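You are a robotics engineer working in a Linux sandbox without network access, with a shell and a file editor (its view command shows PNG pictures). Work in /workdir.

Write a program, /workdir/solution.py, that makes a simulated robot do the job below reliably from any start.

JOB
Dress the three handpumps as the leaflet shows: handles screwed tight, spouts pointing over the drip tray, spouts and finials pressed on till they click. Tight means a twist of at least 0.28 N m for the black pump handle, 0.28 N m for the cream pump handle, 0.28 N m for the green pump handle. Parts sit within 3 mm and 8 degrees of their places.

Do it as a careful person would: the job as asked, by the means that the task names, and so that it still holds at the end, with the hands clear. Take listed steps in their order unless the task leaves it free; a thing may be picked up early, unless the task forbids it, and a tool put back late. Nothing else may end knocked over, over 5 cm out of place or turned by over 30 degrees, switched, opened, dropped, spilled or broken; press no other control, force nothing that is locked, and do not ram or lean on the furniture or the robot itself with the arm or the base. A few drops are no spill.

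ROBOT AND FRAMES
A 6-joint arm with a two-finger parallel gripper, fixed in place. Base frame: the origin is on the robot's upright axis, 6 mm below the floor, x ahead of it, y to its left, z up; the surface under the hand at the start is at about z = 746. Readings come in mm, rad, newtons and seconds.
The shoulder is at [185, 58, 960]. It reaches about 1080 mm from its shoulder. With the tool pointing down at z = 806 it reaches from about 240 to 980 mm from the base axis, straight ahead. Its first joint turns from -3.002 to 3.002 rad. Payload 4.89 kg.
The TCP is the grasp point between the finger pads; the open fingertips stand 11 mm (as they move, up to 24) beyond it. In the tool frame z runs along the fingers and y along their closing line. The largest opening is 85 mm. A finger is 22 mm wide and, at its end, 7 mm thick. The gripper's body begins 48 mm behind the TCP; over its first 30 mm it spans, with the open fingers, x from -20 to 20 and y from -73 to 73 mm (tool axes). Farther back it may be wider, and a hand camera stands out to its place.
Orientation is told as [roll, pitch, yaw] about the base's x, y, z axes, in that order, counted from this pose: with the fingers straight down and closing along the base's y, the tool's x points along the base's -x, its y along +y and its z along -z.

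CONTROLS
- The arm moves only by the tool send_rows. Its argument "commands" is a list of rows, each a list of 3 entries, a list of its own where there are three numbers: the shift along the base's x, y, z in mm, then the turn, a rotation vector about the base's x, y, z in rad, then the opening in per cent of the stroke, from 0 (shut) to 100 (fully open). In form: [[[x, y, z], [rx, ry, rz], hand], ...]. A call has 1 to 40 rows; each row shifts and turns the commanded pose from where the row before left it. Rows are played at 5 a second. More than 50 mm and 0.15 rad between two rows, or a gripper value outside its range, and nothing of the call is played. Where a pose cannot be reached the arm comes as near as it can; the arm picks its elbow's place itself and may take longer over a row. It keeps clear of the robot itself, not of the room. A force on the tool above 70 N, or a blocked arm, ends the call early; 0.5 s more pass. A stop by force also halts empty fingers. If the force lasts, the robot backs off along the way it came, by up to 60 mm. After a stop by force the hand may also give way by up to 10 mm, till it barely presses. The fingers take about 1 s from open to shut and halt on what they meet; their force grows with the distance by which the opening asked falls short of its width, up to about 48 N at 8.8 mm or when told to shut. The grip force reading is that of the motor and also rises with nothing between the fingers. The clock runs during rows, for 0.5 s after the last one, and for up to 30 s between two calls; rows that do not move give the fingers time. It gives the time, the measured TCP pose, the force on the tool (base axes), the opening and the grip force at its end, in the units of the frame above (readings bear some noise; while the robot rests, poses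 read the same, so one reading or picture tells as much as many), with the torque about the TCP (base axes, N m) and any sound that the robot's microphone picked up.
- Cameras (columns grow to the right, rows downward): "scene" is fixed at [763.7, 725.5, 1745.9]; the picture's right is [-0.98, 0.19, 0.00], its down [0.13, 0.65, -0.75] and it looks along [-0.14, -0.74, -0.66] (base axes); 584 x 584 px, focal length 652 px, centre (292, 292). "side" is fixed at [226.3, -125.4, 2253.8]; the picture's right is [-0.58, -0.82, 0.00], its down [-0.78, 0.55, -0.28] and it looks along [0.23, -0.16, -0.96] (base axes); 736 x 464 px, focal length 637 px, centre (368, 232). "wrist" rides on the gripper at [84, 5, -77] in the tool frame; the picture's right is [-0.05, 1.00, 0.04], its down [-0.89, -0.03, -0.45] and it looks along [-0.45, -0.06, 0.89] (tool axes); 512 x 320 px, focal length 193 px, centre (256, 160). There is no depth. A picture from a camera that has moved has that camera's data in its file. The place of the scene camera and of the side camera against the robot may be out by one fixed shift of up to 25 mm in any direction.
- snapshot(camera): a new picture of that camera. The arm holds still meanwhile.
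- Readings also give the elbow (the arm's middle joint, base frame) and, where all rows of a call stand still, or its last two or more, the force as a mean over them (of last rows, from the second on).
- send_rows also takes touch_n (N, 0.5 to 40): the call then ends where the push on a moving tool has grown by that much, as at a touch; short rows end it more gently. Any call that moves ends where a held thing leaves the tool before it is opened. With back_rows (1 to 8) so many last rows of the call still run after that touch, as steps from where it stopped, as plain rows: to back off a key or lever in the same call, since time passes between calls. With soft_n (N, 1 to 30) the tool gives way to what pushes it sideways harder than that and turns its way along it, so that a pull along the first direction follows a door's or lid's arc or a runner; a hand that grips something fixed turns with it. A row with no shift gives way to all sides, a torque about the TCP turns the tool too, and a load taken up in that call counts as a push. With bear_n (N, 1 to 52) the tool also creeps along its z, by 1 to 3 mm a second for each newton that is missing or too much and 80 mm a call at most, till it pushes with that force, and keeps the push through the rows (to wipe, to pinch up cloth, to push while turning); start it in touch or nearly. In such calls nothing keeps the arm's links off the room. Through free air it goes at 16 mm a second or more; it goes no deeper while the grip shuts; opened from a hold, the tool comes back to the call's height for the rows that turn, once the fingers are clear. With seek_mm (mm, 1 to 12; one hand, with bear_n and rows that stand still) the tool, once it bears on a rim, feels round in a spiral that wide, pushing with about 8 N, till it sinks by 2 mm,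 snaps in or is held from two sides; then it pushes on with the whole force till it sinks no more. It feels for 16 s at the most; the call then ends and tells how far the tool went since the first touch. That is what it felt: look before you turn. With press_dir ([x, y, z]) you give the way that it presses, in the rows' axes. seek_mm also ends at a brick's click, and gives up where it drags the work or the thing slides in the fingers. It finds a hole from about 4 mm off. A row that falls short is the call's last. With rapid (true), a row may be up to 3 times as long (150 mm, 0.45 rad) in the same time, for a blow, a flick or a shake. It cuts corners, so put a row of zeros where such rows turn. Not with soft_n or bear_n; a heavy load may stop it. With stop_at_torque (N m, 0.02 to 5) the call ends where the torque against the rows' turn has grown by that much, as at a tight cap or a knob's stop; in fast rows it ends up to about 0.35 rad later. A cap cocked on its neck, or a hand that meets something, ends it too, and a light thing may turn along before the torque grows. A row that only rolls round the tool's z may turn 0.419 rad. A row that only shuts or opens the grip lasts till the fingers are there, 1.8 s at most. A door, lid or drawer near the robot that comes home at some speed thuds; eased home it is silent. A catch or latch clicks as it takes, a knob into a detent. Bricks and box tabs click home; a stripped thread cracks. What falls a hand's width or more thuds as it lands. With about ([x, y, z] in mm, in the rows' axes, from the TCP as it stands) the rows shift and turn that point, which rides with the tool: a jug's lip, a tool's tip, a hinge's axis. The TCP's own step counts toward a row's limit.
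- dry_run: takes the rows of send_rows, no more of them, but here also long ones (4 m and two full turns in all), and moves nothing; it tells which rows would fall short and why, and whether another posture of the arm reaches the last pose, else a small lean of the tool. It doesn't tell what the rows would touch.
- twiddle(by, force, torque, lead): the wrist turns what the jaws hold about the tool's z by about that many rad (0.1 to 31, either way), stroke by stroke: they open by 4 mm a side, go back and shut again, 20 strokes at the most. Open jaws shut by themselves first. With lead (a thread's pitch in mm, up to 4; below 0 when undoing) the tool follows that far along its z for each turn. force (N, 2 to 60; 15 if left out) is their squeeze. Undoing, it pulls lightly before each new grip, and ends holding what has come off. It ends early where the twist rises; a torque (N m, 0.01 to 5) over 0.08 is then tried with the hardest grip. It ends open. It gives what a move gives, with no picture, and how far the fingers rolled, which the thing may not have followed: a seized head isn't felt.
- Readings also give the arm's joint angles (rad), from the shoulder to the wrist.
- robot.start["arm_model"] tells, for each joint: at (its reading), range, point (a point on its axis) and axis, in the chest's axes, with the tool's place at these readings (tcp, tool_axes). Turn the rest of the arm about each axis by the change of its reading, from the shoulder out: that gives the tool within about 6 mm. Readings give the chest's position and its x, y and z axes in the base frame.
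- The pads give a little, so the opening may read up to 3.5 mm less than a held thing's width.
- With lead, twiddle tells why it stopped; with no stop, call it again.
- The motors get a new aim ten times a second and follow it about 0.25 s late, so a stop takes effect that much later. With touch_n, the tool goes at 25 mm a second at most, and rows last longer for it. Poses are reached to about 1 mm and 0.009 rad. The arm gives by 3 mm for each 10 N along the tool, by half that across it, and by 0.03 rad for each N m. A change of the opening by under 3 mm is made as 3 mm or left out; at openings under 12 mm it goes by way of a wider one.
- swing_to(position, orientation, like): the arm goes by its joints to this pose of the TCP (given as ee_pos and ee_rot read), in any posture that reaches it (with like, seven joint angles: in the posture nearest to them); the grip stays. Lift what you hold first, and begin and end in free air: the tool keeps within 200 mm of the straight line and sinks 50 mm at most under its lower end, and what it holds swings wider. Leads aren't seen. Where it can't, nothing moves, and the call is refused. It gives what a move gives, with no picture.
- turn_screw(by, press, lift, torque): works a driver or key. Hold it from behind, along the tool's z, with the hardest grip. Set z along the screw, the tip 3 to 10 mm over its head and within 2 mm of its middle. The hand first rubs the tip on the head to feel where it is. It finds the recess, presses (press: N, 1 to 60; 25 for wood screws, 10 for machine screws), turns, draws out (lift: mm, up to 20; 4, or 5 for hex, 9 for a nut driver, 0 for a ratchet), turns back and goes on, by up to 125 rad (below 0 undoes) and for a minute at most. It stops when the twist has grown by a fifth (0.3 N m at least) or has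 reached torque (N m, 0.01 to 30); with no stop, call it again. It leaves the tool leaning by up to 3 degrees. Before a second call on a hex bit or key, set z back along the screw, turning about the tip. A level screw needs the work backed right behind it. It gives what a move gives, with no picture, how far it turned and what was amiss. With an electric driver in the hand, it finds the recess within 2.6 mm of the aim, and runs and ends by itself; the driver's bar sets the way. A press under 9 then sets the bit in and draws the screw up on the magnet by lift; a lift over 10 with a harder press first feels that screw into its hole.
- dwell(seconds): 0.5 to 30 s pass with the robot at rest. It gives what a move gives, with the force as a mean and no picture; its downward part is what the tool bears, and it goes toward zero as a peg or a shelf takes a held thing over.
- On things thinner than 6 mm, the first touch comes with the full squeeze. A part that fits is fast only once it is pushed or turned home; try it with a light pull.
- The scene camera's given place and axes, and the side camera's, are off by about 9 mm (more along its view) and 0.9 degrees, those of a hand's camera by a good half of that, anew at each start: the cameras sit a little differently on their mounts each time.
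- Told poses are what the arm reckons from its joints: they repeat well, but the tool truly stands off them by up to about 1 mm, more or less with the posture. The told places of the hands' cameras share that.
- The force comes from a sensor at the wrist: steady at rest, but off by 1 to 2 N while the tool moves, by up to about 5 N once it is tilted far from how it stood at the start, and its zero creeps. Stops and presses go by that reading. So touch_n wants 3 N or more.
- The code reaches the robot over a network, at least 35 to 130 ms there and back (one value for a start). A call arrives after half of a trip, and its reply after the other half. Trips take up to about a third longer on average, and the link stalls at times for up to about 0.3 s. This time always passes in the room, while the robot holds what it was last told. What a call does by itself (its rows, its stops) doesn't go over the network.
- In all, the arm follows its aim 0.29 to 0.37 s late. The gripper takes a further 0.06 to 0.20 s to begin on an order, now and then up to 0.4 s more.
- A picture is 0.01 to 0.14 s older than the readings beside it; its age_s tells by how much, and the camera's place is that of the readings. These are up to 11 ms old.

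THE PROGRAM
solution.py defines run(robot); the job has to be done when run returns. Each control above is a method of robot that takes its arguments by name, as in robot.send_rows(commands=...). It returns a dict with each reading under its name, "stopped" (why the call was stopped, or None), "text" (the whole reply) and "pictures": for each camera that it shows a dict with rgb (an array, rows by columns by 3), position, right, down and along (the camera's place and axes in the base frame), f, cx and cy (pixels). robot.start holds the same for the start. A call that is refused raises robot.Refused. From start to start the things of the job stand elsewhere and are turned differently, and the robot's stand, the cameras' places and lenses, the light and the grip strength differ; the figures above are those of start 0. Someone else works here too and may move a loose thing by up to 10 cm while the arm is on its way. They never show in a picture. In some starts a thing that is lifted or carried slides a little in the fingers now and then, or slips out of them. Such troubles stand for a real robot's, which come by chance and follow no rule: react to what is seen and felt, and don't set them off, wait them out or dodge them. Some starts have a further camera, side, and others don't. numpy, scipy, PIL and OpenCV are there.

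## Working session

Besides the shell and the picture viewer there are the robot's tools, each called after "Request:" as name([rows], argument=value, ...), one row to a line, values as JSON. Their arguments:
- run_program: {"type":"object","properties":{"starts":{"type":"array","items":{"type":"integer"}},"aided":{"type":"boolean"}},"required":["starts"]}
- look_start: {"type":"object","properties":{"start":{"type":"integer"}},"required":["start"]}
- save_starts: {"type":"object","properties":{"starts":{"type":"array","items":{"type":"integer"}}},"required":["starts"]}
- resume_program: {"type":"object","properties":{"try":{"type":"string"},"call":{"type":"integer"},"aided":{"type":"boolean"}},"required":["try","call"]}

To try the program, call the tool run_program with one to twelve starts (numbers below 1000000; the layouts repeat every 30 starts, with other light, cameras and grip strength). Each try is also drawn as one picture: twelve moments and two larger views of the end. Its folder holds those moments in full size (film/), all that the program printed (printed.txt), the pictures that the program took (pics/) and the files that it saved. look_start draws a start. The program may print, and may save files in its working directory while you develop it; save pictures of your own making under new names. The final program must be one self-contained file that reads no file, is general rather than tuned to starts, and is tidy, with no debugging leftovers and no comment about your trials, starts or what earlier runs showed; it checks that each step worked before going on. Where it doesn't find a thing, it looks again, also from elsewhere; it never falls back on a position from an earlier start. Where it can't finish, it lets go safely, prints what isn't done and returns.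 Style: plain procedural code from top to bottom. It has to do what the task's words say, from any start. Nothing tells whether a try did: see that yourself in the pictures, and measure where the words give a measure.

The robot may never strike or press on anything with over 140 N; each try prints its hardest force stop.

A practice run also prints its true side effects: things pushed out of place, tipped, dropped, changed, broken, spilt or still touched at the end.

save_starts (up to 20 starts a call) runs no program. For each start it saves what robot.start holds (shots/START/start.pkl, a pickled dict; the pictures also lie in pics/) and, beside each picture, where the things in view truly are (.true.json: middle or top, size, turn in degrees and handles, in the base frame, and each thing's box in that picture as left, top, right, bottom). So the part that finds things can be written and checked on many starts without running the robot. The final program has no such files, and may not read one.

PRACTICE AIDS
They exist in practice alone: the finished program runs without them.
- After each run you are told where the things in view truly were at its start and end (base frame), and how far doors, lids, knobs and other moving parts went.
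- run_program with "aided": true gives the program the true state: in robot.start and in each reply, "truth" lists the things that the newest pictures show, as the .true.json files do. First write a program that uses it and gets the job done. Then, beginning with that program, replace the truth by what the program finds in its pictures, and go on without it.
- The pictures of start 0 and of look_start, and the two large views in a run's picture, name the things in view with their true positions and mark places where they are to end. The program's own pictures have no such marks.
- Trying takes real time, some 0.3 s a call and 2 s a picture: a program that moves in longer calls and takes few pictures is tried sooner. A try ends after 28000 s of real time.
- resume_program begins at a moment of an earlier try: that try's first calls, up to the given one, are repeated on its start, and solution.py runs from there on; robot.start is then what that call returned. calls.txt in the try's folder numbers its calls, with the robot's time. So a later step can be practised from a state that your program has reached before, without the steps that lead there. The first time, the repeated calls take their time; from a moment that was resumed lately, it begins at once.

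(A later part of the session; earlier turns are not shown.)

```bash
cd /workdir; cat src/f_survey.py src/h_work.py
```

```text
# ---------------------------------------------------------------- surveying the table

CLIPS = ("red", "blue", "yellow")
HANDLES = ("black", "cream", "green")
SEARCH_ORDER = (["spout rack"], ["spout"], ["grid"], ["tray"], ["handle"], ["peg board"], ["clip"], ["collar"], ["ferrule", "finial"])
SURE = 0.45
TABLE = 744.0


def sweep():
    """Two rows of pictures from high above the table, taken with the hand facing opposite ways, which change each time."""
    scene = ARM["robot"].start["pictures"]["scene"]
    eye, along = np.array(scene["position"]), np.array(scene["along"])
    bearing, height = heading(eye + along * (WORLD["table"] - eye[2]) / along[2] - ARM["base"]), WORLD["table"] + 365
    rows, ways = ([], []), (-1) ** WORLD["sweeps"] * np.array([1, -1])
    WORLD["sweeps"] += 1
    for views, radius, way, count in zip(rows, (720, 500), ways, (7, 5)):
        limits = np.arcsin(ARM["side"] / radius) + [-1.78, 1.78]
        for b in np.linspace(*np.clip(bearing + way * np.array([-50, 50]) * DEG, *limits), count):
            at = [*(ARM["base"][:2] + radius * np.array([np.cos(b), np.sin(b)])), height]
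            if travel(hand_pose(at, b + way * 90 * DEG, -15 * DEG), 85):
                views.append(snap())
    return rows


def balance_white(views):
    """The fingers are a neutral grey, so they give the camera's colour cast."""
    masked = np.array([view["rgb"][views[0]["free"] == 0] for view in views])
    brightest = masked.sum(2).max(0)
    grey = masked[:, brightest < np.median(brightest)].mean((0, 1))
    WORLD["grey"] = grey / grey.mean()


def things_of(*kinds):
    return [thing for thing in WORLD["things"] if thing["kind"] in kinds]


def find_everything(out, back):
    kinds = ["plinth", "leaflet", "spout rack", "peg board", "tray", "grid"] + ["spout", "collar", "ferrule", "finial"] * 3
    WORLD["things"] = ([make_thing(kind) for kind in kinds] + [make_thing("clip", colour) for colour in CLIPS]
                       + [make_thing("handle", colour) for colour in HANDLES])
    plinth, leaflet, rack = WORLD["things"][:3]
    balance_white(out + back)
    find_plinth(plinth, out, back)
    find_leaflet(leaflet, plinth, out + back)
    chart = whole_chart(out + back)
    assign([rack], offers([rack], chart, 0), out + back, 0.25)
    if rack["pose"] is not None:
        find_spouts(things_of("spout"), rack, out + back)
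    for group in SEARCH_ORDER[2:]:
        assign(things_of(*group), offers(things_of(*group), chart, 0), out + back, 0.3)
    return WORLD["things"]


def measure_closely(plinth, views):
    """Close, slanted pictures of the plinth tell exactly how the camera sits and how high the table is."""
    at, back, close = spot(plinth, (0, 50, 50)), heading(plinth["pose"][:3, 1]), []
    for side, lean, span in ((-90, -25, 260), (-70, 30, 300), (0, 35, 270), (70, 30, 300), (90, -25, 260)):
        close += picture_of(at, back + side * DEG, lean, span)
    table = WORLD["table"]
    calibrate([plinth], views + close, (6, 5, 4, 4, 3, 3, 2, 2, 1.5, 1.5))
    for thing in neighbours(plinth):
        thing["pose"] = shifted(thing["pose"], Z * (WORLD["table"] - table))
        settle(thing, best_views(views + close, middle(thing), 6))
    feet = np.vstack([skin(thing)[:, :2] for thing in neighbours(None) if thing["kind"] != "handle"])
    WORLD["border"] = feet[ConvexHull(feet).vertices]


def missing():
    return [thing for thing in WORLD["things"] if thing["pose"] is None]


def forget_unseen(chart):
    """Check the loose things on a chart against its pictures. Those in doubt lose their places, which are given as hints."""
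    hints = []
    for thing in neighbours(None):
        inside = np.abs((middle(thing)[:2] - chart["low"]) / CELL - np.array(chart["shape"]) / 2) < np.array(chart["shape"]) / 2 - 15
        if thing["kind"] in ("plinth", "leaflet") or thing.get("mounted") or not inside.all():
            continue
        if thing.get("doubted") or support(thing, best_views(chart["views"], middle(thing), 5)) < 0.4:
            hints.append(dict(thing, prior=1.25 if thing["score"] > SURE else 1.05))
            WORLD["ghosts"] += [middle(thing)] * int(thing["score"] <= SURE)
            thing.update(pose=None, doubted=False)
    return hints


def search(charts, hints, least):
    """Search for the missing things at the hinted places, on a chart and, lying aslant, on a second chart if there is one."""
    views, (plinth, rack) = charts[0]["views"], things_of("plinth", "spout rack")
    for group in SEARCH_ORDER:
        things = [thing for thing in missing() if thing["kind"] in group]
        guesses = hints + [guess for k, chart in enumerate(charts) for guess in offers(things, chart, k + 1)]
        for foot in spout_holes(plinth, rack) if things and "spout" in group else []:
            guesses.append(dict(things[0], pose=standing_spout(things[0], foot, views)[1], prior=1.1))
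        assign(things, guesses, views, least)


def look_again(thing, seats):
    """Look for a thing from several sides where it was last known, then from more sides, then all over the table."""
    hints, views, nearby = [dict(seat, prior=1.25) for seat in seats if "part" not in seat][:1], [], []
    if thing["pose"] is not None:
        thing["last"] = np.r_[middle(thing)[:2], (middle(thing)[2] + WORLD["table"]) / 2]
    for looks in (((-90, -10), (0, 0), (90, -10)), ((135, 10), (45, 20), (-45, 20), (-135, 10))) if "last" in thing else ():
        for side, lean in looks:
            views += picture_of(thing["last"], heading(thing["last"] - ARM["base"]) + side * DEG, lean, 340)
        if views:
            nearby = [chart_round(views[:], thing["last"], 240)]
            hints += forget_unseen(nearby[0])
            search(nearby, hints, SURE)
            if not missing():
                return
    chart = whole_chart(views + sum(sweep(), []))
    hints += forget_unseen(chart)
    search([chart], hints, SURE)
    search([chart] + nearby, hints, 0.3)
    thing["doubted"] = False


def read_leaflet(leaflet, view):
    """The order of the clips and of the handles in the leaflet's drawing of the finished pumps, with how clearly it shows."""
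    marks, readings = np.array([(-28, -13), (-1, -19), (25, -24), (-25, 19), (2, 15), (29, 10)]), []
    middles = np.mgrid[-75:12, 55:80].reshape(2, -1).T
    for scale in (0.92, 1, 1.08):
        across, up = (scale * marks[:, None] + middles).transpose(2, 0, 1)
        pixels = project(view, spot(leaflet, np.dstack([across, 0.498 * up, 0.867 * up])))[0]
        rgb, seen = sample(view["rgb"], pixels), sample(view["free"], pixels)
        alike = {colour: [cv2.blur(row.reshape(-1, 25), (5, 3)) for row in seen * likeness(rgb, colour)] for colour in CLIPS + HANDLES}
        readings += [(np.mean([alike[colour][k] for k, colour in enumerate(clips + handles)], axis=0).max(), clips, handles)
                     for clips in itertools.permutations(CLIPS) for handles in itertools.permutations(HANDLES)]
    return max(readings)


def list_seats(plinth, clips, handles):
    """The parts as they are to sit on the plinth, in the leaflet's order."""
    places = [("tray", None, (0, 121.1, 6)), ("grid", None, (0, 121.1, 10.3))]
    plain = (None,) * 3
    for kind, colours, y, z in (("spout", plain, 55, 31.3), ("collar", plain, 0, 29.8), ("clip", clips, 0, 74.7),
                                ("ferrule", plain, 0, 90.8), ("handle", handles, 0, 119), ("finial", plain, 0, 273.6)):
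        places += [(kind, colour, (x, y, z)) for colour, x in zip(colours, PUMPS)]
    return [dict(make_thing(kind, colour, pose(spot(plinth, at), plinth["pose"][:3, :3])), place=at) for kind, colour, at in places]


def survey(seats):
    """Find all things, read the leaflet and list the seats that are to be filled."""
    WORLD.update(table=TABLE, size=1.0, things=[], mount=np.eye(4))
    out, back = sweep()
    plinth, leaflet = find_everything(out, back)[:2]
    require(match(plinth, out + back) > 0.25, "the plinth was not found")
    measure_closely(plinth, out + back)
    WORLD["first views"], WORLD["first finds"] = out + back, [dict(thing) for thing in neighbours(None)]
    drawing = spot(leaflet, (-45, 50, 87))
    readings = [read_leaflet(leaflet, view) for view in out + back]
    for side, lean, span in ((0, 30, 220), (30, 20, 280), (-30, 20, 280)):
        if max(readings)[0] < 0.9:
            readings += [read_leaflet(leaflet, view) for view in picture_of(drawing, heading(leaflet["pose"][:3, 1]) + side * DEG, lean, span)]
    require(max(readings)[0] > 0.7, "the leaflet could not be read")
    if missing():
        look_again(missing()[0], [])
    seats += list_seats(plinth, *max(readings)[1:])


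# ---------------------------------------------------------------- taking and putting

# A part's height over its seat at which it first meets it, below which it has entered, and below which it is home.
ENTRIES = dict(tray=(7, 12, 2.3), grid=(16, 8, 2.5), spout=(17, 10, 5), collar=(43.5, 12, 4), clip=(58.5, 9.5, 4),
               ferrule=(42.5, 12.5, 4), handle=(14, 11.5, 10.5), finial=(9.5, 6, 5))
SNAPPING = ("spout", "finial")


def lower(*targets):
    """Go through poses nearby, watching for anything in the way."""
    poses = [p for leg in zip((ARM["aim"],) + targets, targets) for p in route(*leg, 5)]
    if play(poses + poses[-1:], touch_n=6):
        require(distance(ARM["tool"], targets[-1]) < 2, "the hand met something on its way down")
    else:
        trim(targets[-1])


def let_go():
    """If the hand is at a part, open it and draw it back."""
    if ARM["leave"] is not None:
        thing, opening = ARM["leave"]
        ARM.update(held=None, leave=None)
        jaws(opening)
        move(backed_off(ARM["aim"], thing), 10)


def stayed(thing):
    return support(thing, [snap()]) > 0.3


def check_on(thing):
    """Look whether a part and those around it still lie where they were, and refine its place by the new picture."""
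    view = snap()
    settle(thing, thing["views"] + [view], (3, 2, 2))
    require(support(thing, [view]) > 0.3, f"the {name(thing)} is not where it was")
    thing["score"] = max(thing["score"], match(thing, [view], 3))
    for other in loose_parts():
        if other.get("doubts", 0) < 2 and gap_between(thing, other) < 180 and support(other, [view]) < 0.25:
            other.update(doubted=True, doubts=other.get("doubts", 0) + 1)
            raise RuntimeError(f"the {name(other)} is not where it was")


def grasp(plan):
    thing = plan["thing"]
    require(travel(backed_off(plan["tool"], thing), plan["opening"]), f"there is no way to the {name(thing)}")
    for shares in ((1, 0), (0,)):
        check_on(thing)
        tool = thing["pose"] @ inverse(plan["grip"])
        require(distance(tool, plan["tool"]) < 6, f"the {name(thing)} has shifted")
        ARM["leave"] = thing, plan["opening"]
        lower(*(backed_off(tool, thing, share) for share in shares))
    thing["tare"] = weight()
    jaws(0)
    require(abs(ARM["width"] + 1 - plan["width"]) < 4.5, f"the fingers did not close on the {name(thing)}")
    grip = inverse(ARM["tool"]) @ thing["pose"]
    grip = shifted(grip, -Y * carry(grip, np.array(plan["hold"][0]) * size(thing)))
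    ARM.update(held=thing, grip=grip, touched=thing)
    thing.update(pose=ARM["tool"] @ grip, lay=thing["pose"], taken=grip, gripped=ARM["width"], pinched=plan["hold"][0],
                 sag=-ARM["tool"][2, :3], views=[], clicked=False, score=1)


def lies_flat(rack):
    """Whether the rack still lies on the table, though perhaps nudged."""
    view = snap()
    if support(rack, [view]) < 0.35:
        fit(rack, [view], (2, 2, 0, 0, 0, 1), (8, 7, 6, 5, 4, 3))
    return support(rack, [view]) > 0.3


def lift(thing):
    """Lift the held part clear. A spout is set straight first, and rocked if the weight or the picture shows its rack clinging to it."""
    if thing["kind"] != "spout" or not upright(thing):
        move(shifted(ARM["aim"], 30 * Z), 5)
        return
    foot, rack = spot(thing, 9 * Z), things_of("spout rack")[0]
    straight = turned(ARM["aim"], np.cross(thing["pose"][:3, 2], Z), foot)
    for rock, heavy in ((0, 2.7), (1.5 * DEG, 3.2), (3 * DEG, 4)):
        move(straight, 3, touch_n=8)
        rises = np.arange(ARM["aim"][2, 3] - straight[2, 3] + 1, 22, 1 if rock else 4)
        play([shifted(turned(straight, rock * turn(Z * rise) @ X, foot), Z * rise) for rise in rises])
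        move(shifted(straight, 34 * Z), 5)
        if weight() - thing["tare"] < heavy and (rack["pose"] is None or lies_flat(rack)):
            return
    move(straight, 3, touch_n=8)
    let_go()
    raise RuntimeError("the spout did not come out of its rack")


def slide_match(thing, view, index):
    """How much of the outline lies on edges, counting those parts that tell of a slide between the pads."""
    _, slope, offset, clarity, length = edge_offsets(thing, view, index, 2)
    weight = length * np.sqrt(1.001 - (unit(slope) @ ARM["tool"][:3, 1]) ** 2)
    return (weight * clarity * np.exp(-offset ** 2)).sum() / (weight.sum() + 5)


def look_in_hand(thing, missed=()):
    """See whether the held part has sunk or turned between the pads, and correct the grip where the picture clearly shows it.

    Grips like those with which the part has missed its seat count as less likely.
    """
    view, tool = snap(), ARM["tool"]
    taken = dict(thing, pose=tool @ thing["taken"])
    pads = pose(spot(taken, thing["pinched"]), tool[:3, :3])
    step = 3.5 / np.linalg.norm(carry(inverse(pads), skin(taken))[:, ::2], axis=1).max()
    turns = step * np.arange(-int(15 * DEG / step), int(15 * DEG / step) + 1)
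    downs = [-Z] + [tool[:3, :3] @ thing["sag"]] * int(tool[2, :3] @ thing["sag"] > -0.9)
    guesses, fits = [(0.0, taken["pose"]), (0.02, thing["pose"])], [(-0.2, thing["pose"])]
    for angle, slide in itertools.product(turns, [0 * Z] + [down * far for down in downs for far in (3, 6, 9)]):
        thing["pose"] = shifted(turned(taken["pose"], tool[:3, 1] * angle, pads[:3, 3]), slide)
        fit(thing, [view], (0.25, 0.1, 0.25, 0, 5 * step, 0), (3, 2, 2), pads)
        moved = np.hypot(np.linalg.norm(slide), angle / DEG)
        guesses.append((0.13 + 0.008 * moved, thing["pose"]) if moved else (0.0, thing["pose"]))
    for doubt, thing["pose"] in guesses:
        index = outline(thing, view, [])
        misses = sum(np.hypot(*(tool @ grip - thing["pose"])[:2, 3]) < 4 for grip in missed)
        if len(index) > 4:
            fits.append((slide_match(thing, view, index) - doubt - 0.07 * misses, thing["pose"] if doubt else taken["pose"]))
    thing["pose"] = max(fits, key=first)[1]
    ARM["grip"] = inverse(tool) @ thing["pose"]


def height_over(thing, goal):
    return (thing["pose"][2, 3] - goal[2, 3]) / size(thing)


def walls_felt(way):
    """The tool's poses just short of the walls that the held part meets when it is eased up and shifted to either side."""
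    begin, found = shifted(ARM["tool"], Z), []
    move(begin, 5)
    for step in np.outer((1, -1), unit(way * [1, 1, 0])):
        if move(shifted(begin, 8 * step), 1.5, touch_n=4):
            found.append(shifted(ARM["tool"], -1.5 * step))
        move(begin, 5)
    return found


def in_recess(tray):
    """Whether the tray lies between both ends of its recess; it is left midway. An end that rests on the rim is drawn off it."""
    ends = walls_felt(tray["pose"][:3, 0])
    if len(ends) == 1:
        move(ends[0], 2.5)
        move(shifted(ends[0], -10 * Z), 2.5, touch_n=9)
        ends = walls_felt(tray["pose"][:3, 0])
    if len(ends) == 2:
        move(shifted(ends[0], (ends[1] - ends[0])[:3, 3] / 2), 2.5)
    return len(ends) == 2


def taken_in(thing, goal):
    """Whether the part that was let down is in its seat rather than on or beside it. The tray and the grid have play, and are centred."""
    if height_over(thing, goal) > ENTRIES[thing["kind"]][1]:
        return False
    if thing["kind"] in ("tray", "grid"):
        trim(at_height(goal @ inverse(ARM["grip"]), ARM["tool"][2, 3] + 0.7))
    if thing["kind"] == "spout" and depth_in(things_of("plinth")[0], goal[None, :3, 3])[0] > 0:
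        return len(walls_felt(ARM["tool"][:3, 1])) == 2
    return thing["kind"] != "tray" or in_recess(thing)


def feel_for_hole(thing, goal, reach):
    """Search round the goal: with a handle, which its thread stops dead, by light taps; with other parts by sliding on the rim."""
    if thing["kind"] != "handle":
        play([ARM["aim"]] * 5, bear_n=8, seek_mm=reach, press_dir=[0, 0, -1])
        return
    centre = at_height(goal @ inverse(ARM["grip"]), ARM["tool"][2, 3] + 3)
    for k in range(1, 4 * reach + 1):
        over = shifted(centre, turn(Z * 2.4 * k) @ X * np.sqrt(k * reach) / 2)
        if play([at_height(ARM["aim"], over[2, 3]), over, over], touch_n=8):
            return
        move(shifted(over, -10 * Z), 2, touch_n=9)
        if ARM["tool"][2, 3] < over[2, 3] - 6:
            return


def insert(thing, goal):
    """Bring the held part over its seat and let it down by feel."""
    meets, _, home = ENTRIES[thing["kind"]]
    above, missed = shifted(goal, Z * (meets * size(thing) + 7)), []
    for reaches in ((3, 5), (5,), (5, 9)):
        for look in (True, False):
            if not move(above @ inverse(ARM["grip"]), 5, touch_n=5):
                trim(above @ inverse(ARM["grip"]))
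            if look:
                look_in_hand(thing, missed)
        for reach in (0,) + reaches:
            if reach:
                feel_for_hole(thing, goal, reach)
            touched = move(shifted(ARM["aim"], Z * (goal[2, 3] - thing["pose"][2, 3] - 9)), 2.5, touch_n=4)
            require(height_over(thing, goal) < meets + 15, f"something is in the way of the {name(thing)}")
            if not touched or height_over(thing, goal) < home:
                break
        if touched and taken_in(thing, goal):
            return
        missed.append(ARM["grip"])
        move(shifted(ARM["aim"], Z * (above[2, 3] + 10 - thing["pose"][2, 3])), 5)
    raise RuntimeError(f"the {name(thing)} did not go into its seat")


def press(thing):
    """Push straight down, harder and harder and giving way sideways, till the part clicks; then ease off."""
    begin = ARM["tool"]
    for _ in range(14):
        if thing["clicked"] or ARM["force"][2] > 58 or distance(begin, ARM["tool"]) > 7:
            break
        move(shifted(ARM["aim"], [*(0.12 * ARM["force"][:2]), -min((63 - ARM["force"][2]) / 3.3, 5)]), 2.6)
    move(ARM["tool"], 5)


def put(plan, goals):
    """Carry the held part to the plan's goal, or to another of the goals if it has slid too far for that, and leave it there."""
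    thing = plan["thing"]
    for _ in range(3):
        require(travel(plan["goal"] @ inverse(ARM["grip"]), 0), f"there is no way for the {name(thing)}")
        look_in_hand(thing)
        if distance(inverse(plan["grip"]), inverse(ARM["grip"])) < 3 and np.linalg.norm(turn_between(plan["grip"], ARM["grip"])) < 3 * DEG:
            break
        plan = best_goal(dict(plan, grip=ARM["grip"]), goals, scenery(neighbours(thing)), {})
        require(plan["cost"] < np.inf, f"the {name(thing)} has slid too far in the fingers")
    ARM["leave"] = thing, plan["release"]
    if "seat" in plan or thing["kind"] == "spout" and plan["goal"][2, 2] > 0.99:
        insert(thing, plan["goal"])
    elif not move(shifted(plan["goal"], 12 * Z) @ inverse(ARM["grip"]), 5, touch_n=5):
        move(shifted(ARM["aim"], -40 * Z), 2.5, touch_n=4)
    if "seat" in plan and thing["kind"] in SNAPPING:
        thing["presses"] = 0
        press(thing)
    let_go()
    thing["pose"] = shifted(plan["goal"], 6 * Z) if "seat" in plan and thing["kind"] == "handle" else plan["goal"]
    require(stayed(thing), f"the {name(thing)} is not where it was put")


# ---------------------------------------------------------------- fastening

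def hand_over(thing, height, roll, opening):
    """Lower the upright hand over a part on a pump till the TCP is at this height on it, with the last joint at this angle."""
    tool = hand_pose(thing["pose"][:3, 3] + Z * height, 0)
    tool = rolled(tool, roll - posture(tool)[0][5])
    require(travel(tool, opening), f"there is no way to the {name(thing)}")
    ARM["leave"] = thing, opening
    lower(tool)
    return tool


def screw_tight(handle):
    """Spin a handle down its thread in long strokes from above, then tighten it by the twist that the wrist feels."""
    width = 38 * size(handle)
    begin = hand_over(handle, 116 * size(handle) + fingertip(width), -2.7, width + 20)
    for _ in range(9):
        jaws(0)
        require(abs(ARM["width"] - width) < 6, f"the fingers did not close on the {name(handle)}")
        stopped = play([rolled(ARM["aim"], 0.15 * k) for k in range(1, 37)], bear_n=6, stop_at_torque=0.25)
        if stopped:
            stopped = note(ARM["robot"].twiddle(by=3, force=40, torque=0.45))["stopped"]
        jaws(width + 20)
        if "rose to the torque" in str(stopped):
            return let_go()
        back = -2.7 - posture(ARM["aim"])[0][5]
        play([rolled(ARM["aim"], back * k / 15) for k in range(1, 16)], rapid=True)
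        move(begin, 5)
        trim(begin)
    raise RuntimeError(f"the {name(handle)} did not get tight")


def press_home(thing):
    """Press a spout by its nut, or a finial with the shut fingertips."""
    if thing["kind"] == "spout":
        plan = best_plan(thing, None, neighbours(thing), HOLDS["spout"][:1])
        require(plan["cost"] < np.inf, "the hand does not get at the spout's nut")
        grasp(plan)
    else:
        ARM["touched"] = thing
        hand_over(thing, 29 * size(thing) + fingertip(0) + 10, 0, 0)
        move(shifted(ARM["aim"], -16 * Z), 2.5, touch_n=4)
    thing["presses"] += 1
    press(thing)
    let_go()
    require(thing["clicked"], f"the {name(thing)} did not click")


def seated(thing, seat):
    """Whether a part sits in a seat, though perhaps not yet fastened."""
    off = min(np.linalg.norm(turn_between(thing["pose"], goal)) for goal in seat_poses(seat))
    return (thing["shape"] is seat["shape"] and np.linalg.norm((thing["pose"] - seat["pose"])[:2, 3]) < 5
            and height_over(thing, seat["pose"]) < ENTRIES[thing["kind"]][1] and off < (12 if thing["kind"] in ROUND else 6) * DEG)


# ---------------------------------------------------------------- the job

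def free_hand(seats):
    """Put what the hand still holds on a free place, or else down where it is, and draw the hand back."""
    thing = ARM["held"]
    if thing is None:
        return let_go()
    held = dict(thing=thing, grip=ARM["grip"], width=ARM["width"], cost=0)
    thing["doubted"] = True
    for rise, rests in itertools.product((0, 5, 14), set_down_rests(thing)):
        for places in parking_places(thing, rests, seats):
            goals = [shifted(place, Z * rise) for place in places]
            plan = best_goal(held, goals, scenery(neighbours(thing)), {})
            if plan["cost"] < np.inf:
                return put(plan, goals)
    leave_here()


def leave_here():
    """Let what the hand holds down till it rests on something, and let go."""
    if ARM["held"] is not None:
        move(shifted(ARM["aim"], Z * (WORLD["table"] - 5 - skin(ARM["held"])[:, 2].min())), 5, touch_n=4)
    let_go()


def work_on(seat, seats):
    """Make one move toward filling a seat. A part is in doubt while it is handled, and is looked for if that went wrong."""
    free_hand(seats)
    for thing in WORLD["things"]:
        if thing.get("doubted") or thing["pose"] is None and thing["shape"] is seat["shape"]:
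            look_again(thing, seats)
    thing = next((part for part in loose_parts() if seated(part, seat) and (part["clicked"] or part["presses"] < 2)), None)
    if thing is not None:
        thing["doubted"] = True
        if thing["kind"] == "handle":
            screw_tight(thing)
        elif thing["kind"] in SNAPPING and not thing["clicked"]:
            press_home(thing)
        thing.update(pose=seat["pose"], mounted=True, doubted=False)
        seat["part"] = thing
        return
    plan = next_move(seat, seats)
    for thing in loose_parts():
        thing["doubted"] = thing is plan["thing"] if plan["cost"] < np.inf else thing["shape"] is seat["shape"]
    require(plan["cost"] < np.inf, "no such part lies where the hand can take it")
    WORLD["failed"] += [plan["tool"], plan["goal"] @ inverse(plan["grip"])]
    grasp(plan)
    lift(plan["thing"])
    put(plan, seat_poses(seat) if "seat" in plan else [plan["goal"]])
    del WORLD["failed"][-2:]
    plan["thing"]["doubted"] = "seat" not in plan


def attempt(step, *arguments):
    """Carry out a step. Tells whether it went without trouble."""
    try:
        step(*arguments)
    except (RuntimeError, ARM["robot"].Refused) as trouble:
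        print(f"Trouble: {trouble}.")
        return False
    return True


def fill(seat, seats):
    """Get a part into a seat and fasten it. Tells whether that was done."""
    troubles = 0
    for _ in range(30):
        if "part" not in seat and troubles < 14:
            troubles += not attempt(work_on, seat, seats)
    return "part" in seat


def inspect(seats):
    """Look at the pumps from three sides; a seat whose part does not show there counts as empty."""
    plinth, views = things_of("plinth")[0], []
    for side in (-90, 0, 90):
        views += picture_of(spot(plinth, (0, 50, 120)), heading(plinth["pose"][:3, 1]) + side * DEG, 40, 320)
    for seat in seats:
        if "part" in seat and support(seat["part"], views) < 0.25:
            del seat["part"]


def run(robot):
    learn_arm(robot)
    home, seats = at_radius(ARM["tool"], 420), []
    if not any(attempt(survey, seats) for _ in range(3)):
        print("Not done: no part is fitted.")
        return
    for seat in seats:
        if not fill(seat, seats):
            break
    if not attempt(free_hand, seats):
        attempt(leave_here)
    attempt(inspect, seats)
    attempt(travel, at_height(home, WORLD["table"] + 430), 85)
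    undone = [name(seat) for seat in seats if "part" not in seat]
    print("Not done: " + ", ".join(undone) + "." if undone else "The three pumps are dressed.")
```

```bash
cd /workdir; cat src/c_find.py; cat dev.py
```

```text
# ---------------------------------------------------------------- finding things

CELL = 3.0


def first(entry):
    return entry[0]


def make_chart(views, low, high):
    """A grid over a part of the table, on which the pictures are laid at one height after another."""
    return dict(views=views, low=np.array(low, float), shape=tuple(((np.array(high) - low) / CELL).astype(int)), layers={}, images={})


def laid_flat(chart, view, image, height):
    back = inverse(camera(view))
    lens = np.array([[view["f"], 0, view["centre"][0]], [0, view["f"], view["centre"][1]], [0, 0, 1]])
    warp = lens @ np.c_[back[:3, :2] * CELL, carry(back, [*chart["low"], height])]
    return cv2.warpPerspective(image, warp, chart["shape"], flags=cv2.INTER_LINEAR | cv2.WARP_INVERSE_MAP)


def layer(chart, height, paint):
    """What the pictures agree on at a height: a paint's likeness or, with no paint, the edges' doubled direction."""
    if (height, paint) not in chart["layers"]:
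        total, weights = 0, np.float32(0.1)
        for k, view in enumerate(chart["views"]):
            eye = camera(view)
            if (k, paint) not in chart["images"]:
                image = likeness(view["rgb"], paint) if paint else view["rgb"]
                chart["images"][k, paint] = cv2.GaussianBlur(image, (0, 0), 0.3 * CELL * view["f"] / (eye[2, 3] - WORLD["table"]))
            if k not in chart["images"]:
                rays = np.dstack([(np.indices(view["free"].shape)[::-1].transpose(1, 2, 0) - view["centre"]) / view["f"], 1 + 0 * view["free"]])
                chart["images"][k] = view["free"] * np.maximum(-unit(rays) @ eye[2, :3], 0).astype(np.float32) ** 4
            flat, weight = (laid_flat(chart, view, chart["images"][key], height) for key in ((k, paint), k))
            if not paint:
                gx, gy = gradients(flat)
                flat = np.stack([gx * gx - gy * gy, 2 * gx * gy]) @ np.ones(3, np.float32)
                flat /= np.hypot(*flat) + 0.06 ** 2
            total, weights = total + flat * weight, weights + weight
        chart["layers"][height, paint] = total / weights
    return chart["layers"][height, paint]


def resting(thing, tilt, lift=0):
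    """The thing's pose when it rests with this tilt (a rotation vector in degrees), with its middle over the origin."""
    rot = turn(np.array(tilt) * DEG)
    centre, low = rot @ thing["shape"]["middle"], (thing["shape"]["corners"] @ rot[2]).min()
    return pose(Z * (WORLD["table"] + lift) - np.r_[centre[:2], low] * size(thing), rot)


def candidates(chart, thing, rest, spins, count):
    """The places and turns at which a resting thing suits the chart best, as (merit, pose)."""
    model, shape, above = dict(thing, pose=rest), thing["shape"], np.array([20, 10, 9000])
    edges, low = shape["edges"][contour(model, above)], skin(model)[:, 2].min()
    edges = edges[~hidden_by(model, above, spot(model, edges[:, :3])) & (np.abs(unit(edges[:, 3:6]) @ rest[2, :3]) < 0.4)]
    edges = thinned(edges[spot(model, edges[:, :3])[:, 2] < low + 90], 70)
    index = thinned(np.flatnonzero((skin(model)[:, 2] < low + 60) & ~hidden_by(model, above, skin(model))), 40)
    points = spot(model, np.vstack([edges[:, :3], shape["inner"][index]]))
    heights = 6 * np.round(points[:, 2] / 6)
    layers = [layer(chart, h, paint) for h, paint in zip(heights, [None] * len(edges) + list(shape["paint"][index]))]
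    columns, rows = chart["shape"]
    best, best_spin = np.zeros((2, rows, columns), np.float32)
    for spin in spins:
        steps = np.round(points @ turn(Z * spin).T / CELL).astype(int)
        doubled = 2 * (heading(rest[:3, :3] @ edges[:, 3:6].T) + spin)
        sums = np.zeros((2, rows * columns), np.float32)
        for k, shift in enumerate(np.clip(steps[:, 1] * columns + steps[:, 0], 1 - rows * columns, rows * columns - 1)):
            target, source = (slice(max(s, 0), rows * columns + min(s, 0)) for s in (-shift, shift))
            if k < len(edges):
                sums[0, target] -= np.float32([np.cos(doubled[k]), np.sin(doubled[k])]) @ layers[k].reshape(2, -1)[:, source]
            else:
                sums[1, target] += layers[k].ravel()[source]
        merit = (sums[0] * sums[1] / max(len(edges) * len(index), 1)).reshape(rows, columns)
        best_spin[merit > best] = spin
        best = np.maximum(best, merit)
    found = []
    for _ in range(count):
        row, column = np.unravel_index(best.argmax(), best.shape)
        found.append((best[row, column], pose([*(chart["low"] + CELL * np.array([column, row])), 0], turn(Z * best_spin[row, column])) @ rest))
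        cv2.circle(best, (int(column), int(row)), 5, 0, -1)
    return found


def best_views(views, at, count):
    """The pictures that show a place most closely."""
    around = at + np.array(list(itertools.product((-20, 0, 20), repeat=3)))
    worth = [len(in_sight(view, around, [])) / np.linalg.norm(camera(view)[:3, 3] - at) ** 2 for view in views]
    return [views[k] for k in np.argsort(worth)[::-1][:count] if worth[k] > 0]


def chart_round(views, at, reach):
    return make_chart(views, at[:2] - reach, at[:2] + reach)


def whole_chart(views):
    eyes = np.array([camera(view)[:2, 3] for view in views])
    return make_chart(views, eyes.min(0) - 420, eyes.max(0) + 420)


def find_plinth(plinth, out, back):
    """Find the plinth, the table's height and the common size in two rows of pictures taken with the hand facing opposite ways."""
    rest, views = resting(plinth, (0, 0, 0)), out + back
    rough = candidates(whole_chart(out), plinth, rest, np.arange(0, 360, 3) * DEG, 1)[0][1]
    at, spins = rough[:3, 3], heading(rough[:3, 0]) + np.arange(-5, 6) * DEG
    chart, tried = chart_round(out, at, 270), []
    for table, scale in itertools.product(WORLD["table"] + np.arange(-24, 25, 6), np.arange(0.88, 1.13, 0.02)):
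        WORLD.update(table=table, size=scale)
        tried.append((*candidates(chart, plinth, resting(plinth, (0, 0, 0)), spins, 1)[0], table, scale))
    _, going, WORLD["table"], WORLD["size"] = max(tried, key=first)
    coming = candidates(chart_round(back, at, 270), plinth, resting(plinth, (0, 0, 0)), spins, 1)[0][1]
    error = np.clip((coming - going)[:3, 3] / 2, -15, 15)
    WORLD["mount"] = pose(error @ camera(best_views(out, at, 1)[0])[:3, :3])
    plinth["pose"] = shifted(going, error)
    calibrate([plinth], views, (6, 5, 5, 4, 4, 3, 3, 5, 4, 3, 2, 2, 1.5))


def take_best(thing, guesses, views):
    thing.update(max(guesses, key=lambda guess: edge_match(guess, views)))


def find_leaflet(leaflet, plinth, views):
    """The leaflet stands behind the plinth: find its foot, then one side, then the other."""
    chart, spins = chart_round(views, spot(plinth, (0, 380, 0)), 400), heading(plinth["pose"][:3, 0]) + np.arange(-25, 26) * DEG
    leaflet["size"] = 0.9
    foot = candidates(chart, leaflet, resting(leaflet, (0, 0, 0)), spins, 1)[0][1]
    guess = dict(leaflet, pose=foot)
    views = [view for view in views if len(outline(guess, view, [])) > 10]
    fit(guess, views, (0, 5, 0, 0, 0, 2), frame=foot)
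    take_best(guess, [dict(guess, pose=guess["pose"] @ pose(X * d)) for d in range(-150, 151, 3)], views)
    settle(guess, views)
    half = leaflet["shape"]["corners"][:, 0].max()
    take_best(leaflet, [dict(guess, size=0.9 + d, pose=guess["pose"] @ pose(X * side * half * d))
                        for side in (-1, 1) for d in np.arange(-0.15, 0.15, 0.005)], views)


def standing_spout(spout, foot, views):
    """How a spout is turned that stands in a hole at this place, as (merit, pose)."""
    near = best_views(views, foot + Z * 80, 5)
    guesses = [dict(spout, pose=pose(foot, turn(Z * spin))) for spin in np.arange(0, 360, 6) * DEG]
    guesses = sorted(guesses, key=lambda guess: -edge_match(guess, near, 4))[:6]
    for guess in guesses:
        fit(guess, near, (1, 1, 1, 3, 3, 6), frame=pose(foot + Z * 9))
    return max(((edge_match(guess, near), guess["pose"]) for guess in guesses), key=first)


def cups(rack):
    return spot(rack, [(x, 0, 14) for x in PUMPS])


def spout_holes(plinth, rack):
    return [*spot(plinth, [(x, 55, 31) for x in PUMPS])] + ([] if rack["pose"] is None else [*cups(rack)])


def find_spouts(spouts, rack, views):
    """The spouts stand in the rack's cups: see which way round the rack stands, and how each spout is turned."""
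    options = []
    for at in (rack["pose"], turned(rack["pose"], Z * np.pi, middle(rack))):
        rack["pose"] = at
        settle(rack, best_views(views, middle(rack), 5))
        found = [standing_spout(spouts[0], foot, views) for foot in cups(rack)]
        options.append((sum(map(first, found)), rack["pose"], found))
    _, rack["pose"], found = max(options, key=first)
    for spout, (merit, at) in zip(spouts, found):
        spout.update(pose=at if merit > 0.35 else None, score=merit)


def overlaps(thing):
    """Whether the thing would lie inside another one."""
    points = spot(thing, thinned(thing["shape"]["inner"], 150))
    near = [t for t in neighbours(thing) if np.linalg.norm(middle(t) - middle(thing)) < t["shape"]["radius"] + thing["shape"]["radius"]]
    return any((depth_in(t, points) > 0).mean() > 0.12 for t in near)


def upright(thing):
    return thing["pose"][2, 2] > 0.97


def settle(thing, views, reaches=(4, 3, 2, 2, 1.5)):
    """Fit a thing at rest: one that stands on the table can only slide and turn."""
    spin = 0 if thing["kind"] in ROUND else 5
    standing = abs(thing["pose"][2, 2]) > 0.9999 and abs(spot(thing, thing["shape"]["corners"])[:, 2].min() - WORLD["table"]) < 0.5
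    fit(thing, views, (5, 5, 0, 0, 0, spin) if standing else (5, 5, 5, 4, 4, spin), reaches, pose(middle(thing), thing["pose"][:3, :3]))
    sunk = WORLD["table"] - 1.5 - spot(thing, thing["shape"]["corners"])[:, 2].min()
    thing.update(pose=shifted(thing["pose"], Z * max(sunk, 0)), views=views)


# The tilts in which things can rest; the first one is the usual one.
TILTS = dict(handle=[(87, 0, 0), (0, 0, 0)], ferrule=[(0, 0, 0), (90, 0, 0)], finial=[(0, 0, 0), (93, 0, 0)],
             collar=[(0, 0, 0), (90, 0, 0), (180, 0, 0)], clip=[(0, 0, 0), (90, 0, 0), (-129, 0, 0)], spout=[(0, 90, 0), (0, -90, 0)])
ROUND = ("collar", "ferrule", "finial", "handle")


def rests_of(thing, disorder):
    """How a thing may rest, on the table or on other things: as usual (0), also on other faces (1), or aslant (2)."""
    tilts = TILTS.get(thing["kind"], [(0, 0, 0)])
    if disorder == 0:
        return [resting(thing, tilts[0], lift) for lift in ((0, 12) if thing["kind"] == "handle" else (0,))]
    if disorder == 2:
        counts = {a: 1 if thing["kind"] in ROUND else round(14 * np.sin(a * DEG)) for a in range(20, 170 if thing["kind"] in TILTS else 30, 20)}
        tilts = [a * turn(Z * 2 * np.pi * k / count) @ X for a, count in counts.items() for k in range(count)]
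    rests = [resting(thing, tilt, lift) for tilt in tilts for lift in ((0, 12, 26) if disorder == 1 else (2, 18))]
    return [rest for rest in rests if middle(dict(thing, pose=rest))[2] < WORLD["table"] + 90]


def exposure(thing):
    """The share of a thing that no other thing hides from above."""
    points = thinned(skin(thing), 100)
    return 1 - np.any([hidden_by(other, points[0] + 9000 * Z, points) for other in neighbours(thing)], axis=0).mean()


def offers(things, chart, disorder):
    """The free places that a chart offers for those of the things that are missing."""
    things, guesses = [thing for thing in things if thing["pose"] is None], []
    for thing in {id(t["shape"]): t for t in things}.values():
        for k, rest in enumerate(rests_of(thing, disorder)):
            step = 7 if thing["kind"] in ROUND and abs(rest[2, 2]) > 0.99 else min(6 / thing["shape"]["radius"], 0.3)
            places = candidates(chart, thing, rest, np.arange(0, 2 * np.pi, step), 60)
            free = (guess for guess in (dict(thing, pose=at) for merit, at in places if merit > 0.02) if not overlaps(guess))
            for guess in itertools.islice(free, len(things) + (4, 4, 1)[disorder]):
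                if disorder == 2:
                    settle(guess, best_views(chart["views"], middle(guess), 4), (8, 7, 6, 5))
                guesses.append(dict(guess, prior=min(0.3 + exposure(guess), 0.85 if k or disorder == 2 else 1)))
    return guesses


def assign(things, guesses, views, least):
    """Give each missing thing the best of the guessed places.

    A place counts less if a faint find there came to nothing, or if it looked much the same when the thing still lay elsewhere.
    """
    guesses = [dict(guess) for guess in guesses if any(t["pose"] is None and t["shape"] is guess["shape"] for t in things)]
    for guess in guesses:
        settle(guess, best_views(views, middle(guess), 6))
        ghosts = sum(np.linalg.norm(middle(guess) - at) < 20 for at in WORLD["ghosts"])
        moved = "last" in guess and all(t["shape"] is not guess["shape"] or np.linalg.norm(middle(t) - middle(guess)) > 25 for t in WORLD["first finds"])
        before = match(guess, best_views(WORLD["first views"], middle(guess), 5)) if moved and guess["prior"] <= 1 else 0
        guess["score"] = (match(guess, guess["views"]) - 0.6 * max(before - 0.12, 0)) * guess["prior"] * 0.8 ** ghosts
    for guess in sorted(guesses, key=lambda guess: -guess["score"]):
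        wanting = [t for t in things if t["pose"] is None and t["shape"] is guess["shape"]]
        if wanting and guess["score"] > least and not overlaps(guess):
            wanting[0].update(pose=guess["pose"], views=guess["views"], score=guess["score"])


# ======== development logging (not part of the final program)
import pickle,time,sys,os,types
np.set_printoptions(suppress=True,linewidth=200,precision=1)
DEV=dict(n=0,calls=0,truth=None,clock=0,shots=[],view=None,log=open('log.txt','w'),pic=0)
def log(*a): print('%4d %6.1f'%(DEV['calls'],DEV['clock']),*a,file=DEV['log'],flush=True)
_print=print
def print(*a,**k):
    _print(*a,**k)
    if 'file' not in k: log('PRINT',*a)
class Proxy:
    def __init__(s,r): s.r=r
    def __getattr__(s,k): return getattr(s.r,k)
    def snapshot(s,camera):
        q=s.r.snapshot(camera=camera);DEV['calls']+=1;DEV['truth']=q.get('truth')
        sh=dict(pic=q['pictures']['wrist'],tool=ARM['tool'],width=ARM['width'],truth=q.get('truth'))
        if 'filling' not in DEV:
            DEV['id']=len(DEV['shots']);DEV['shots'].append(sh);pickle.dump(DEV['shots'],open('survey.pkl','wb'))
        else:
            DEV['id']=DEV['calls']+1000;pic=dict(sh['pic'],rgb=cv2.imencode('.jpg',np.asarray(sh['pic']['rgb'],np.uint8),[cv2.IMWRITE_JPEG_QUALITY,97,cv2.IMWRITE_JPEG_SAMPLING_FACTOR,cv2.IMWRITE_JPEG_SAMPLING_FACTOR_444])[1])
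            pickle.dump(dict(sh,pic=pic,state=state()),open('shots.pkl','ab'))
        return q
    def call(s,f,k):
        r=f(**k);DEV['calls']+=1;DEV['clock']=r['clock'];c=k.pop('commands',None)
        log('    .',(len(c),np.sum([a[0] for a in c],0)) if c else 'twiddle',k or '','p',r['ee_pos'],'F',r['ft_force'],'T',r['wrist_torque'],'w',r['grip_width'],(r['stopped'] or '')[:75],r.get('heard') or '',r.get('fingers rolled',''),'SHORT' if 'short' in r['text'] else '')
        for l in r['text'].splitlines():
            if 'leant' in l: log('PRINT LEANT',l)
            if 'hardest press' in l: DEV['press']=l[-6:]
        return r
    def send_rows(s,**k): return s.call(s.r.send_rows,k)
    def dwell(s,**k): return s.call(s.r.dwell,k)
    def twiddle(s,**k): return s.call(s.r.twiddle,k)
def state():
    ix=lambda x:next((i for i,t in enumerate(WORLD['things']) if t is x),None)
    return dict(n=DEV['calls'],world={a:b for a,b in WORLD.items() if a not in('things','shapes','seats','first views','first finds')},firsts=[(t['kind'],t['colour'],t['pose']) for t in WORLD.get('first finds',[])],things=[dict({a:b for a,b in t.items() if a!='shape'},views=[v['id'] for v in t['views']]) for t in WORLD['things']],
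                thing=ix(DEV.get('thing')),held=ix(ARM['held']),arm={a:ARM[a] for a in('grip','opening','aim')},seats=[ix(q.get('part')) for q in DEV.get('seats',[])],tag=DEV.get('tag'))
def terr(t):
    c=[q for q in DEV['truth'] or [] if q['name'].split()[-1]==t['kind'] and (t['colour'] or '') in q['name']]
    if not c or t['pose'] is None: return ''
    q=min(c,key=lambda q:np.linalg.norm(middle(t)-q['centre']));e=q['centre']-middle(t)
    return 'TRUE-est(tool) %s tilt %s/%.0f yaw %.0f'%(e@ARM['tool'][:3,:3],q.get('tilt'),np.arccos(min(1,t['pose'][2,2]))/DEG,wrap(q['yaw']*DEG-heading(t['pose'][:3,0]))/DEG) if np.linalg.norm(e)<40 else ''
def wrapf(n,after=None,before=None):
    f=globals()[n]
    def g(*a,**k):
        b=before(*a,**k) if before else None;r=None
        try:
            r=f(*a,**k);return r
        finally:
            if after: after(r,b,*a,**k)
    globals()[n]=g
def keep(r,b): DEV['view']=r;DEV['recent']=DEV.get('recent',[])[-3:]+[r];r['id']=DEV['id']
wrapf('snap',keep)
def pre(tag):
    def f(t,*a,**k): DEV['thing']=t;DEV['tag']=tag;return t['pose']
    return f
def fitted(tag):
    def f(r,b,t,*a,**k):
        DEV['tag']=None
        if t['pose'] is None or b is None: return
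        if tag=='inhand' and distance(b,t['pose'])>.01: log('SLID',name(t),(middle(t)-middle(dict(t,pose=b)))@ARM['tool'][:3,:3],terr(t))
        R=ARM['tool'][:3,:3];v=DEV['view']
        log(tag,name(t),'moved(tool)',(middle(t)-middle(dict(t,pose=b)))@R,turn_between(b,t['pose'])@R/DEG,'edge %.2f paint %.2f'%(edge_match(t,[v],3,.6),paint_match(t,[v],.6)),terr(t))
    return f
for n,g in (('check_on','check'),('look_in_hand','inhand'),('stayed','stayed')): wrapf(n,fitted(g),pre(g))
def leanof(t): return '%d%s'%(round(np.arccos(min(1,-t[2,2]))/DEG),'-' if t[2,0]>.05 else '')
wrapf('next_move',lambda p,b,*a:log('PLAN',p and p['cost']<np.inf and '%s %s c%.0f %s/%s hold %s open %.0f/%.0f r %.0f cpu %.0f'%(name(p['thing']),'seat' if 'seat' in p else 'ASIDE',p['cost'],leanof(p['tool']),leanof(p['goal']@inverse(p['grip'])),p['hold'][0],p['opening'],p['release'],radius_of(p['tool'][:3,3]),time.process_time()-b)),lambda *a:time.process_time())
def relto(r,b,t,goal,*a): log('INSERTED',name(t),(t['pose']-goal)[:3,3]@ARM['tool'][:3,:3]*0+(t['pose']-goal)[:3,3],turn_between(goal,t['pose'])/DEG)
wrapf('insert',relto)
wrapf('weight',lambda r,b:ARM['held'] and log('WEIGHT %.2f'%(r-ARM['held']['tare'])))
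wrapf('walls_felt',lambda r,b,w:log('WALLS',name(ARM['held'] or dict(kind='?',colour='')),np.array([(q-b)[:3,3]@w for q in r or []])),lambda w:ARM['tool'])
def reviewed(r,b,*a):
    log('REVIEW',[(name(t),None if t['pose'] is None else middle(t).round().tolist(),round(float(t.get('score',0)),2)) for t,p in zip(WORLD['things'],b) if p is None or t['pose'] is None or distance(p,t['pose'])>4])
wrapf('look_again',reviewed,lambda *a:[t['pose'] for t in WORLD['things']])
def prefill(seat,seats):
    log('FILL',name(seat),seat['place']);DEV.update(filling=1,seats=seats);pickle.dump(state(),open('fills.pkl','ab'))
wrapf('fill',None,prefill)
def inspected(r,b,seats):
    V=DEV['recent'][-3:];log('INSPECT',[(name(q)[:9],round(float(support(q['part'],V)),2)) for q in seats if 'part' in q])
wrapf('inspect',inspected)
def many(f):
    f=open(f,'rb');out=[]
    try:
        while 1: out.append(pickle.load(f))
    except Exception: return out
def resumed(seats):
    note(DEV['now'])
    d='/workdir/runs/'+RESUME[0];shots={s['state']['n']:s for s in many(d+'/shots.pkl')};sv=pickle.load(open(d+'/survey.pkl','rb'));cache={}
    st=max([s['state'] for s in shots.values()]+many(d+'/fills.pkl')[::-1],key=lambda s:(s['n']<=RESUME[1],s['n'],sum(q is not None for q in s['seats'])))
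    DEV['shots']=sv;pickle.dump(sv,open('survey.pkl','wb'));DEV['calls']=RESUME[1]
    def view(i):
        if i not in cache:
            s=sv[i] if i<1000 else shots[i-1000];pic=s['pic'] if i<1000 else dict(s['pic'],rgb=cv2.imdecode(s['pic']['rgb'],1));keep=dict(ARM)
            if i>=1000: pickle.dump(s,open('shots.pkl','ab'))
            ARM.update(robot=types.SimpleNamespace(snapshot=lambda camera:dict(pictures=dict(wrist=pic))),tool=s['tool'],width=s['width']);DEV['id']=i;cache[i]=snap();ARM.update(keep)
        return cache[i]
    WORLD.update(st['world']);WORLD['things']=T=[{'score':.6,**make_thing(a['kind'],a['colour']),**a,'views':[view(i) for i in a['views']]} for a in st['things']]
    seats+=list_seats(T[0],CLIPS,HANDLES);WORLD['first views']=[view(i) for i in range(12)];WORLD['first finds']=[make_thing(*a) for a in st.get('firsts',[])]
    for q,i in zip(seats,st['seats']):
        if i is not None: q['part']=T[i]
    for t in T:
        if t.get('doubted'): ARM['leave']=t,ARM['width']+28
    ARM['opening']=ARM['width'];del seats[RESUME[2]:]
def last_seat(thing,seats,f=last_seat): return f(thing,seats) if any(q['shape'] is thing['shape'] for q in seats) else 0
DROP={}
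def dropper(r,b,t):
    if DROP.get(t['kind']) and ARM['held'] is t:
        DROP[t['kind']]-=1;rng=np.random.default_rng(DEV['calls']);h=rng.uniform(0,40);a=rng.uniform(0,30)*(.2 if t['kind'] in('tray','grid','handle') else 1)
        to=turned(shifted(ARM['aim'],h*Z),a*DEG*turn(Z*rng.uniform(0,7))@X,middle(t));cl=scenery(neighbours(t))['cloud']
        if not reachable(to) or hand_gaps(to,ARM['width']+8,cl).min()<5 or lowest(to,85)<WORLD['table']+5: to=shifted(ARM['aim'],h*Z);a=0
        move(to,10);ARM['held']=None;jaws(ARM['width']+8);raise RuntimeError('INJECTED drop of %s %.0f mm %.0f deg'%(name(t),h+30,a))
wrapf('lift',dropper)
BIAS={}
def biased(r,b,plan):
    t=plan['thing']
    if BIAS.get(t['kind']) and ARM['held'] is t:
        v=np.array(BIAS[t['kind']].pop(0),float);t['pose']=t['pose']@pose(v[:3],turn(v[3:]*DEG));ARM['grip']=t['taken']=inverse(ARM['tool'])@t['pose'];log('PRINT BIASED',v)
wrapf('grasp',biased)
if RESUME: survey=resumed
_run=run
def run(robot):
    t0=time.time()
    robot=Proxy(robot)
    if RESUME:
        DEV['now']=robot.start;robot.start=pickle.load(open('/workdir/runs/'+RESUME[0]+'/start.pkl','rb'))
    pickle.dump(dict(robot.start),open('start.pkl','wb'))
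    _run(robot)
    P=things_of('plinth')[0];pickle.dump(state(),open('end.pkl','wb'))
    _print('plinth',P['pose'][:3,3],'yaw %.1f'%(heading(P['pose'][:3,0])/DEG),'s %.3f'%WORLD['size'],'real %.0f'%(time.time()-t0),DEV.get('press',''))
```

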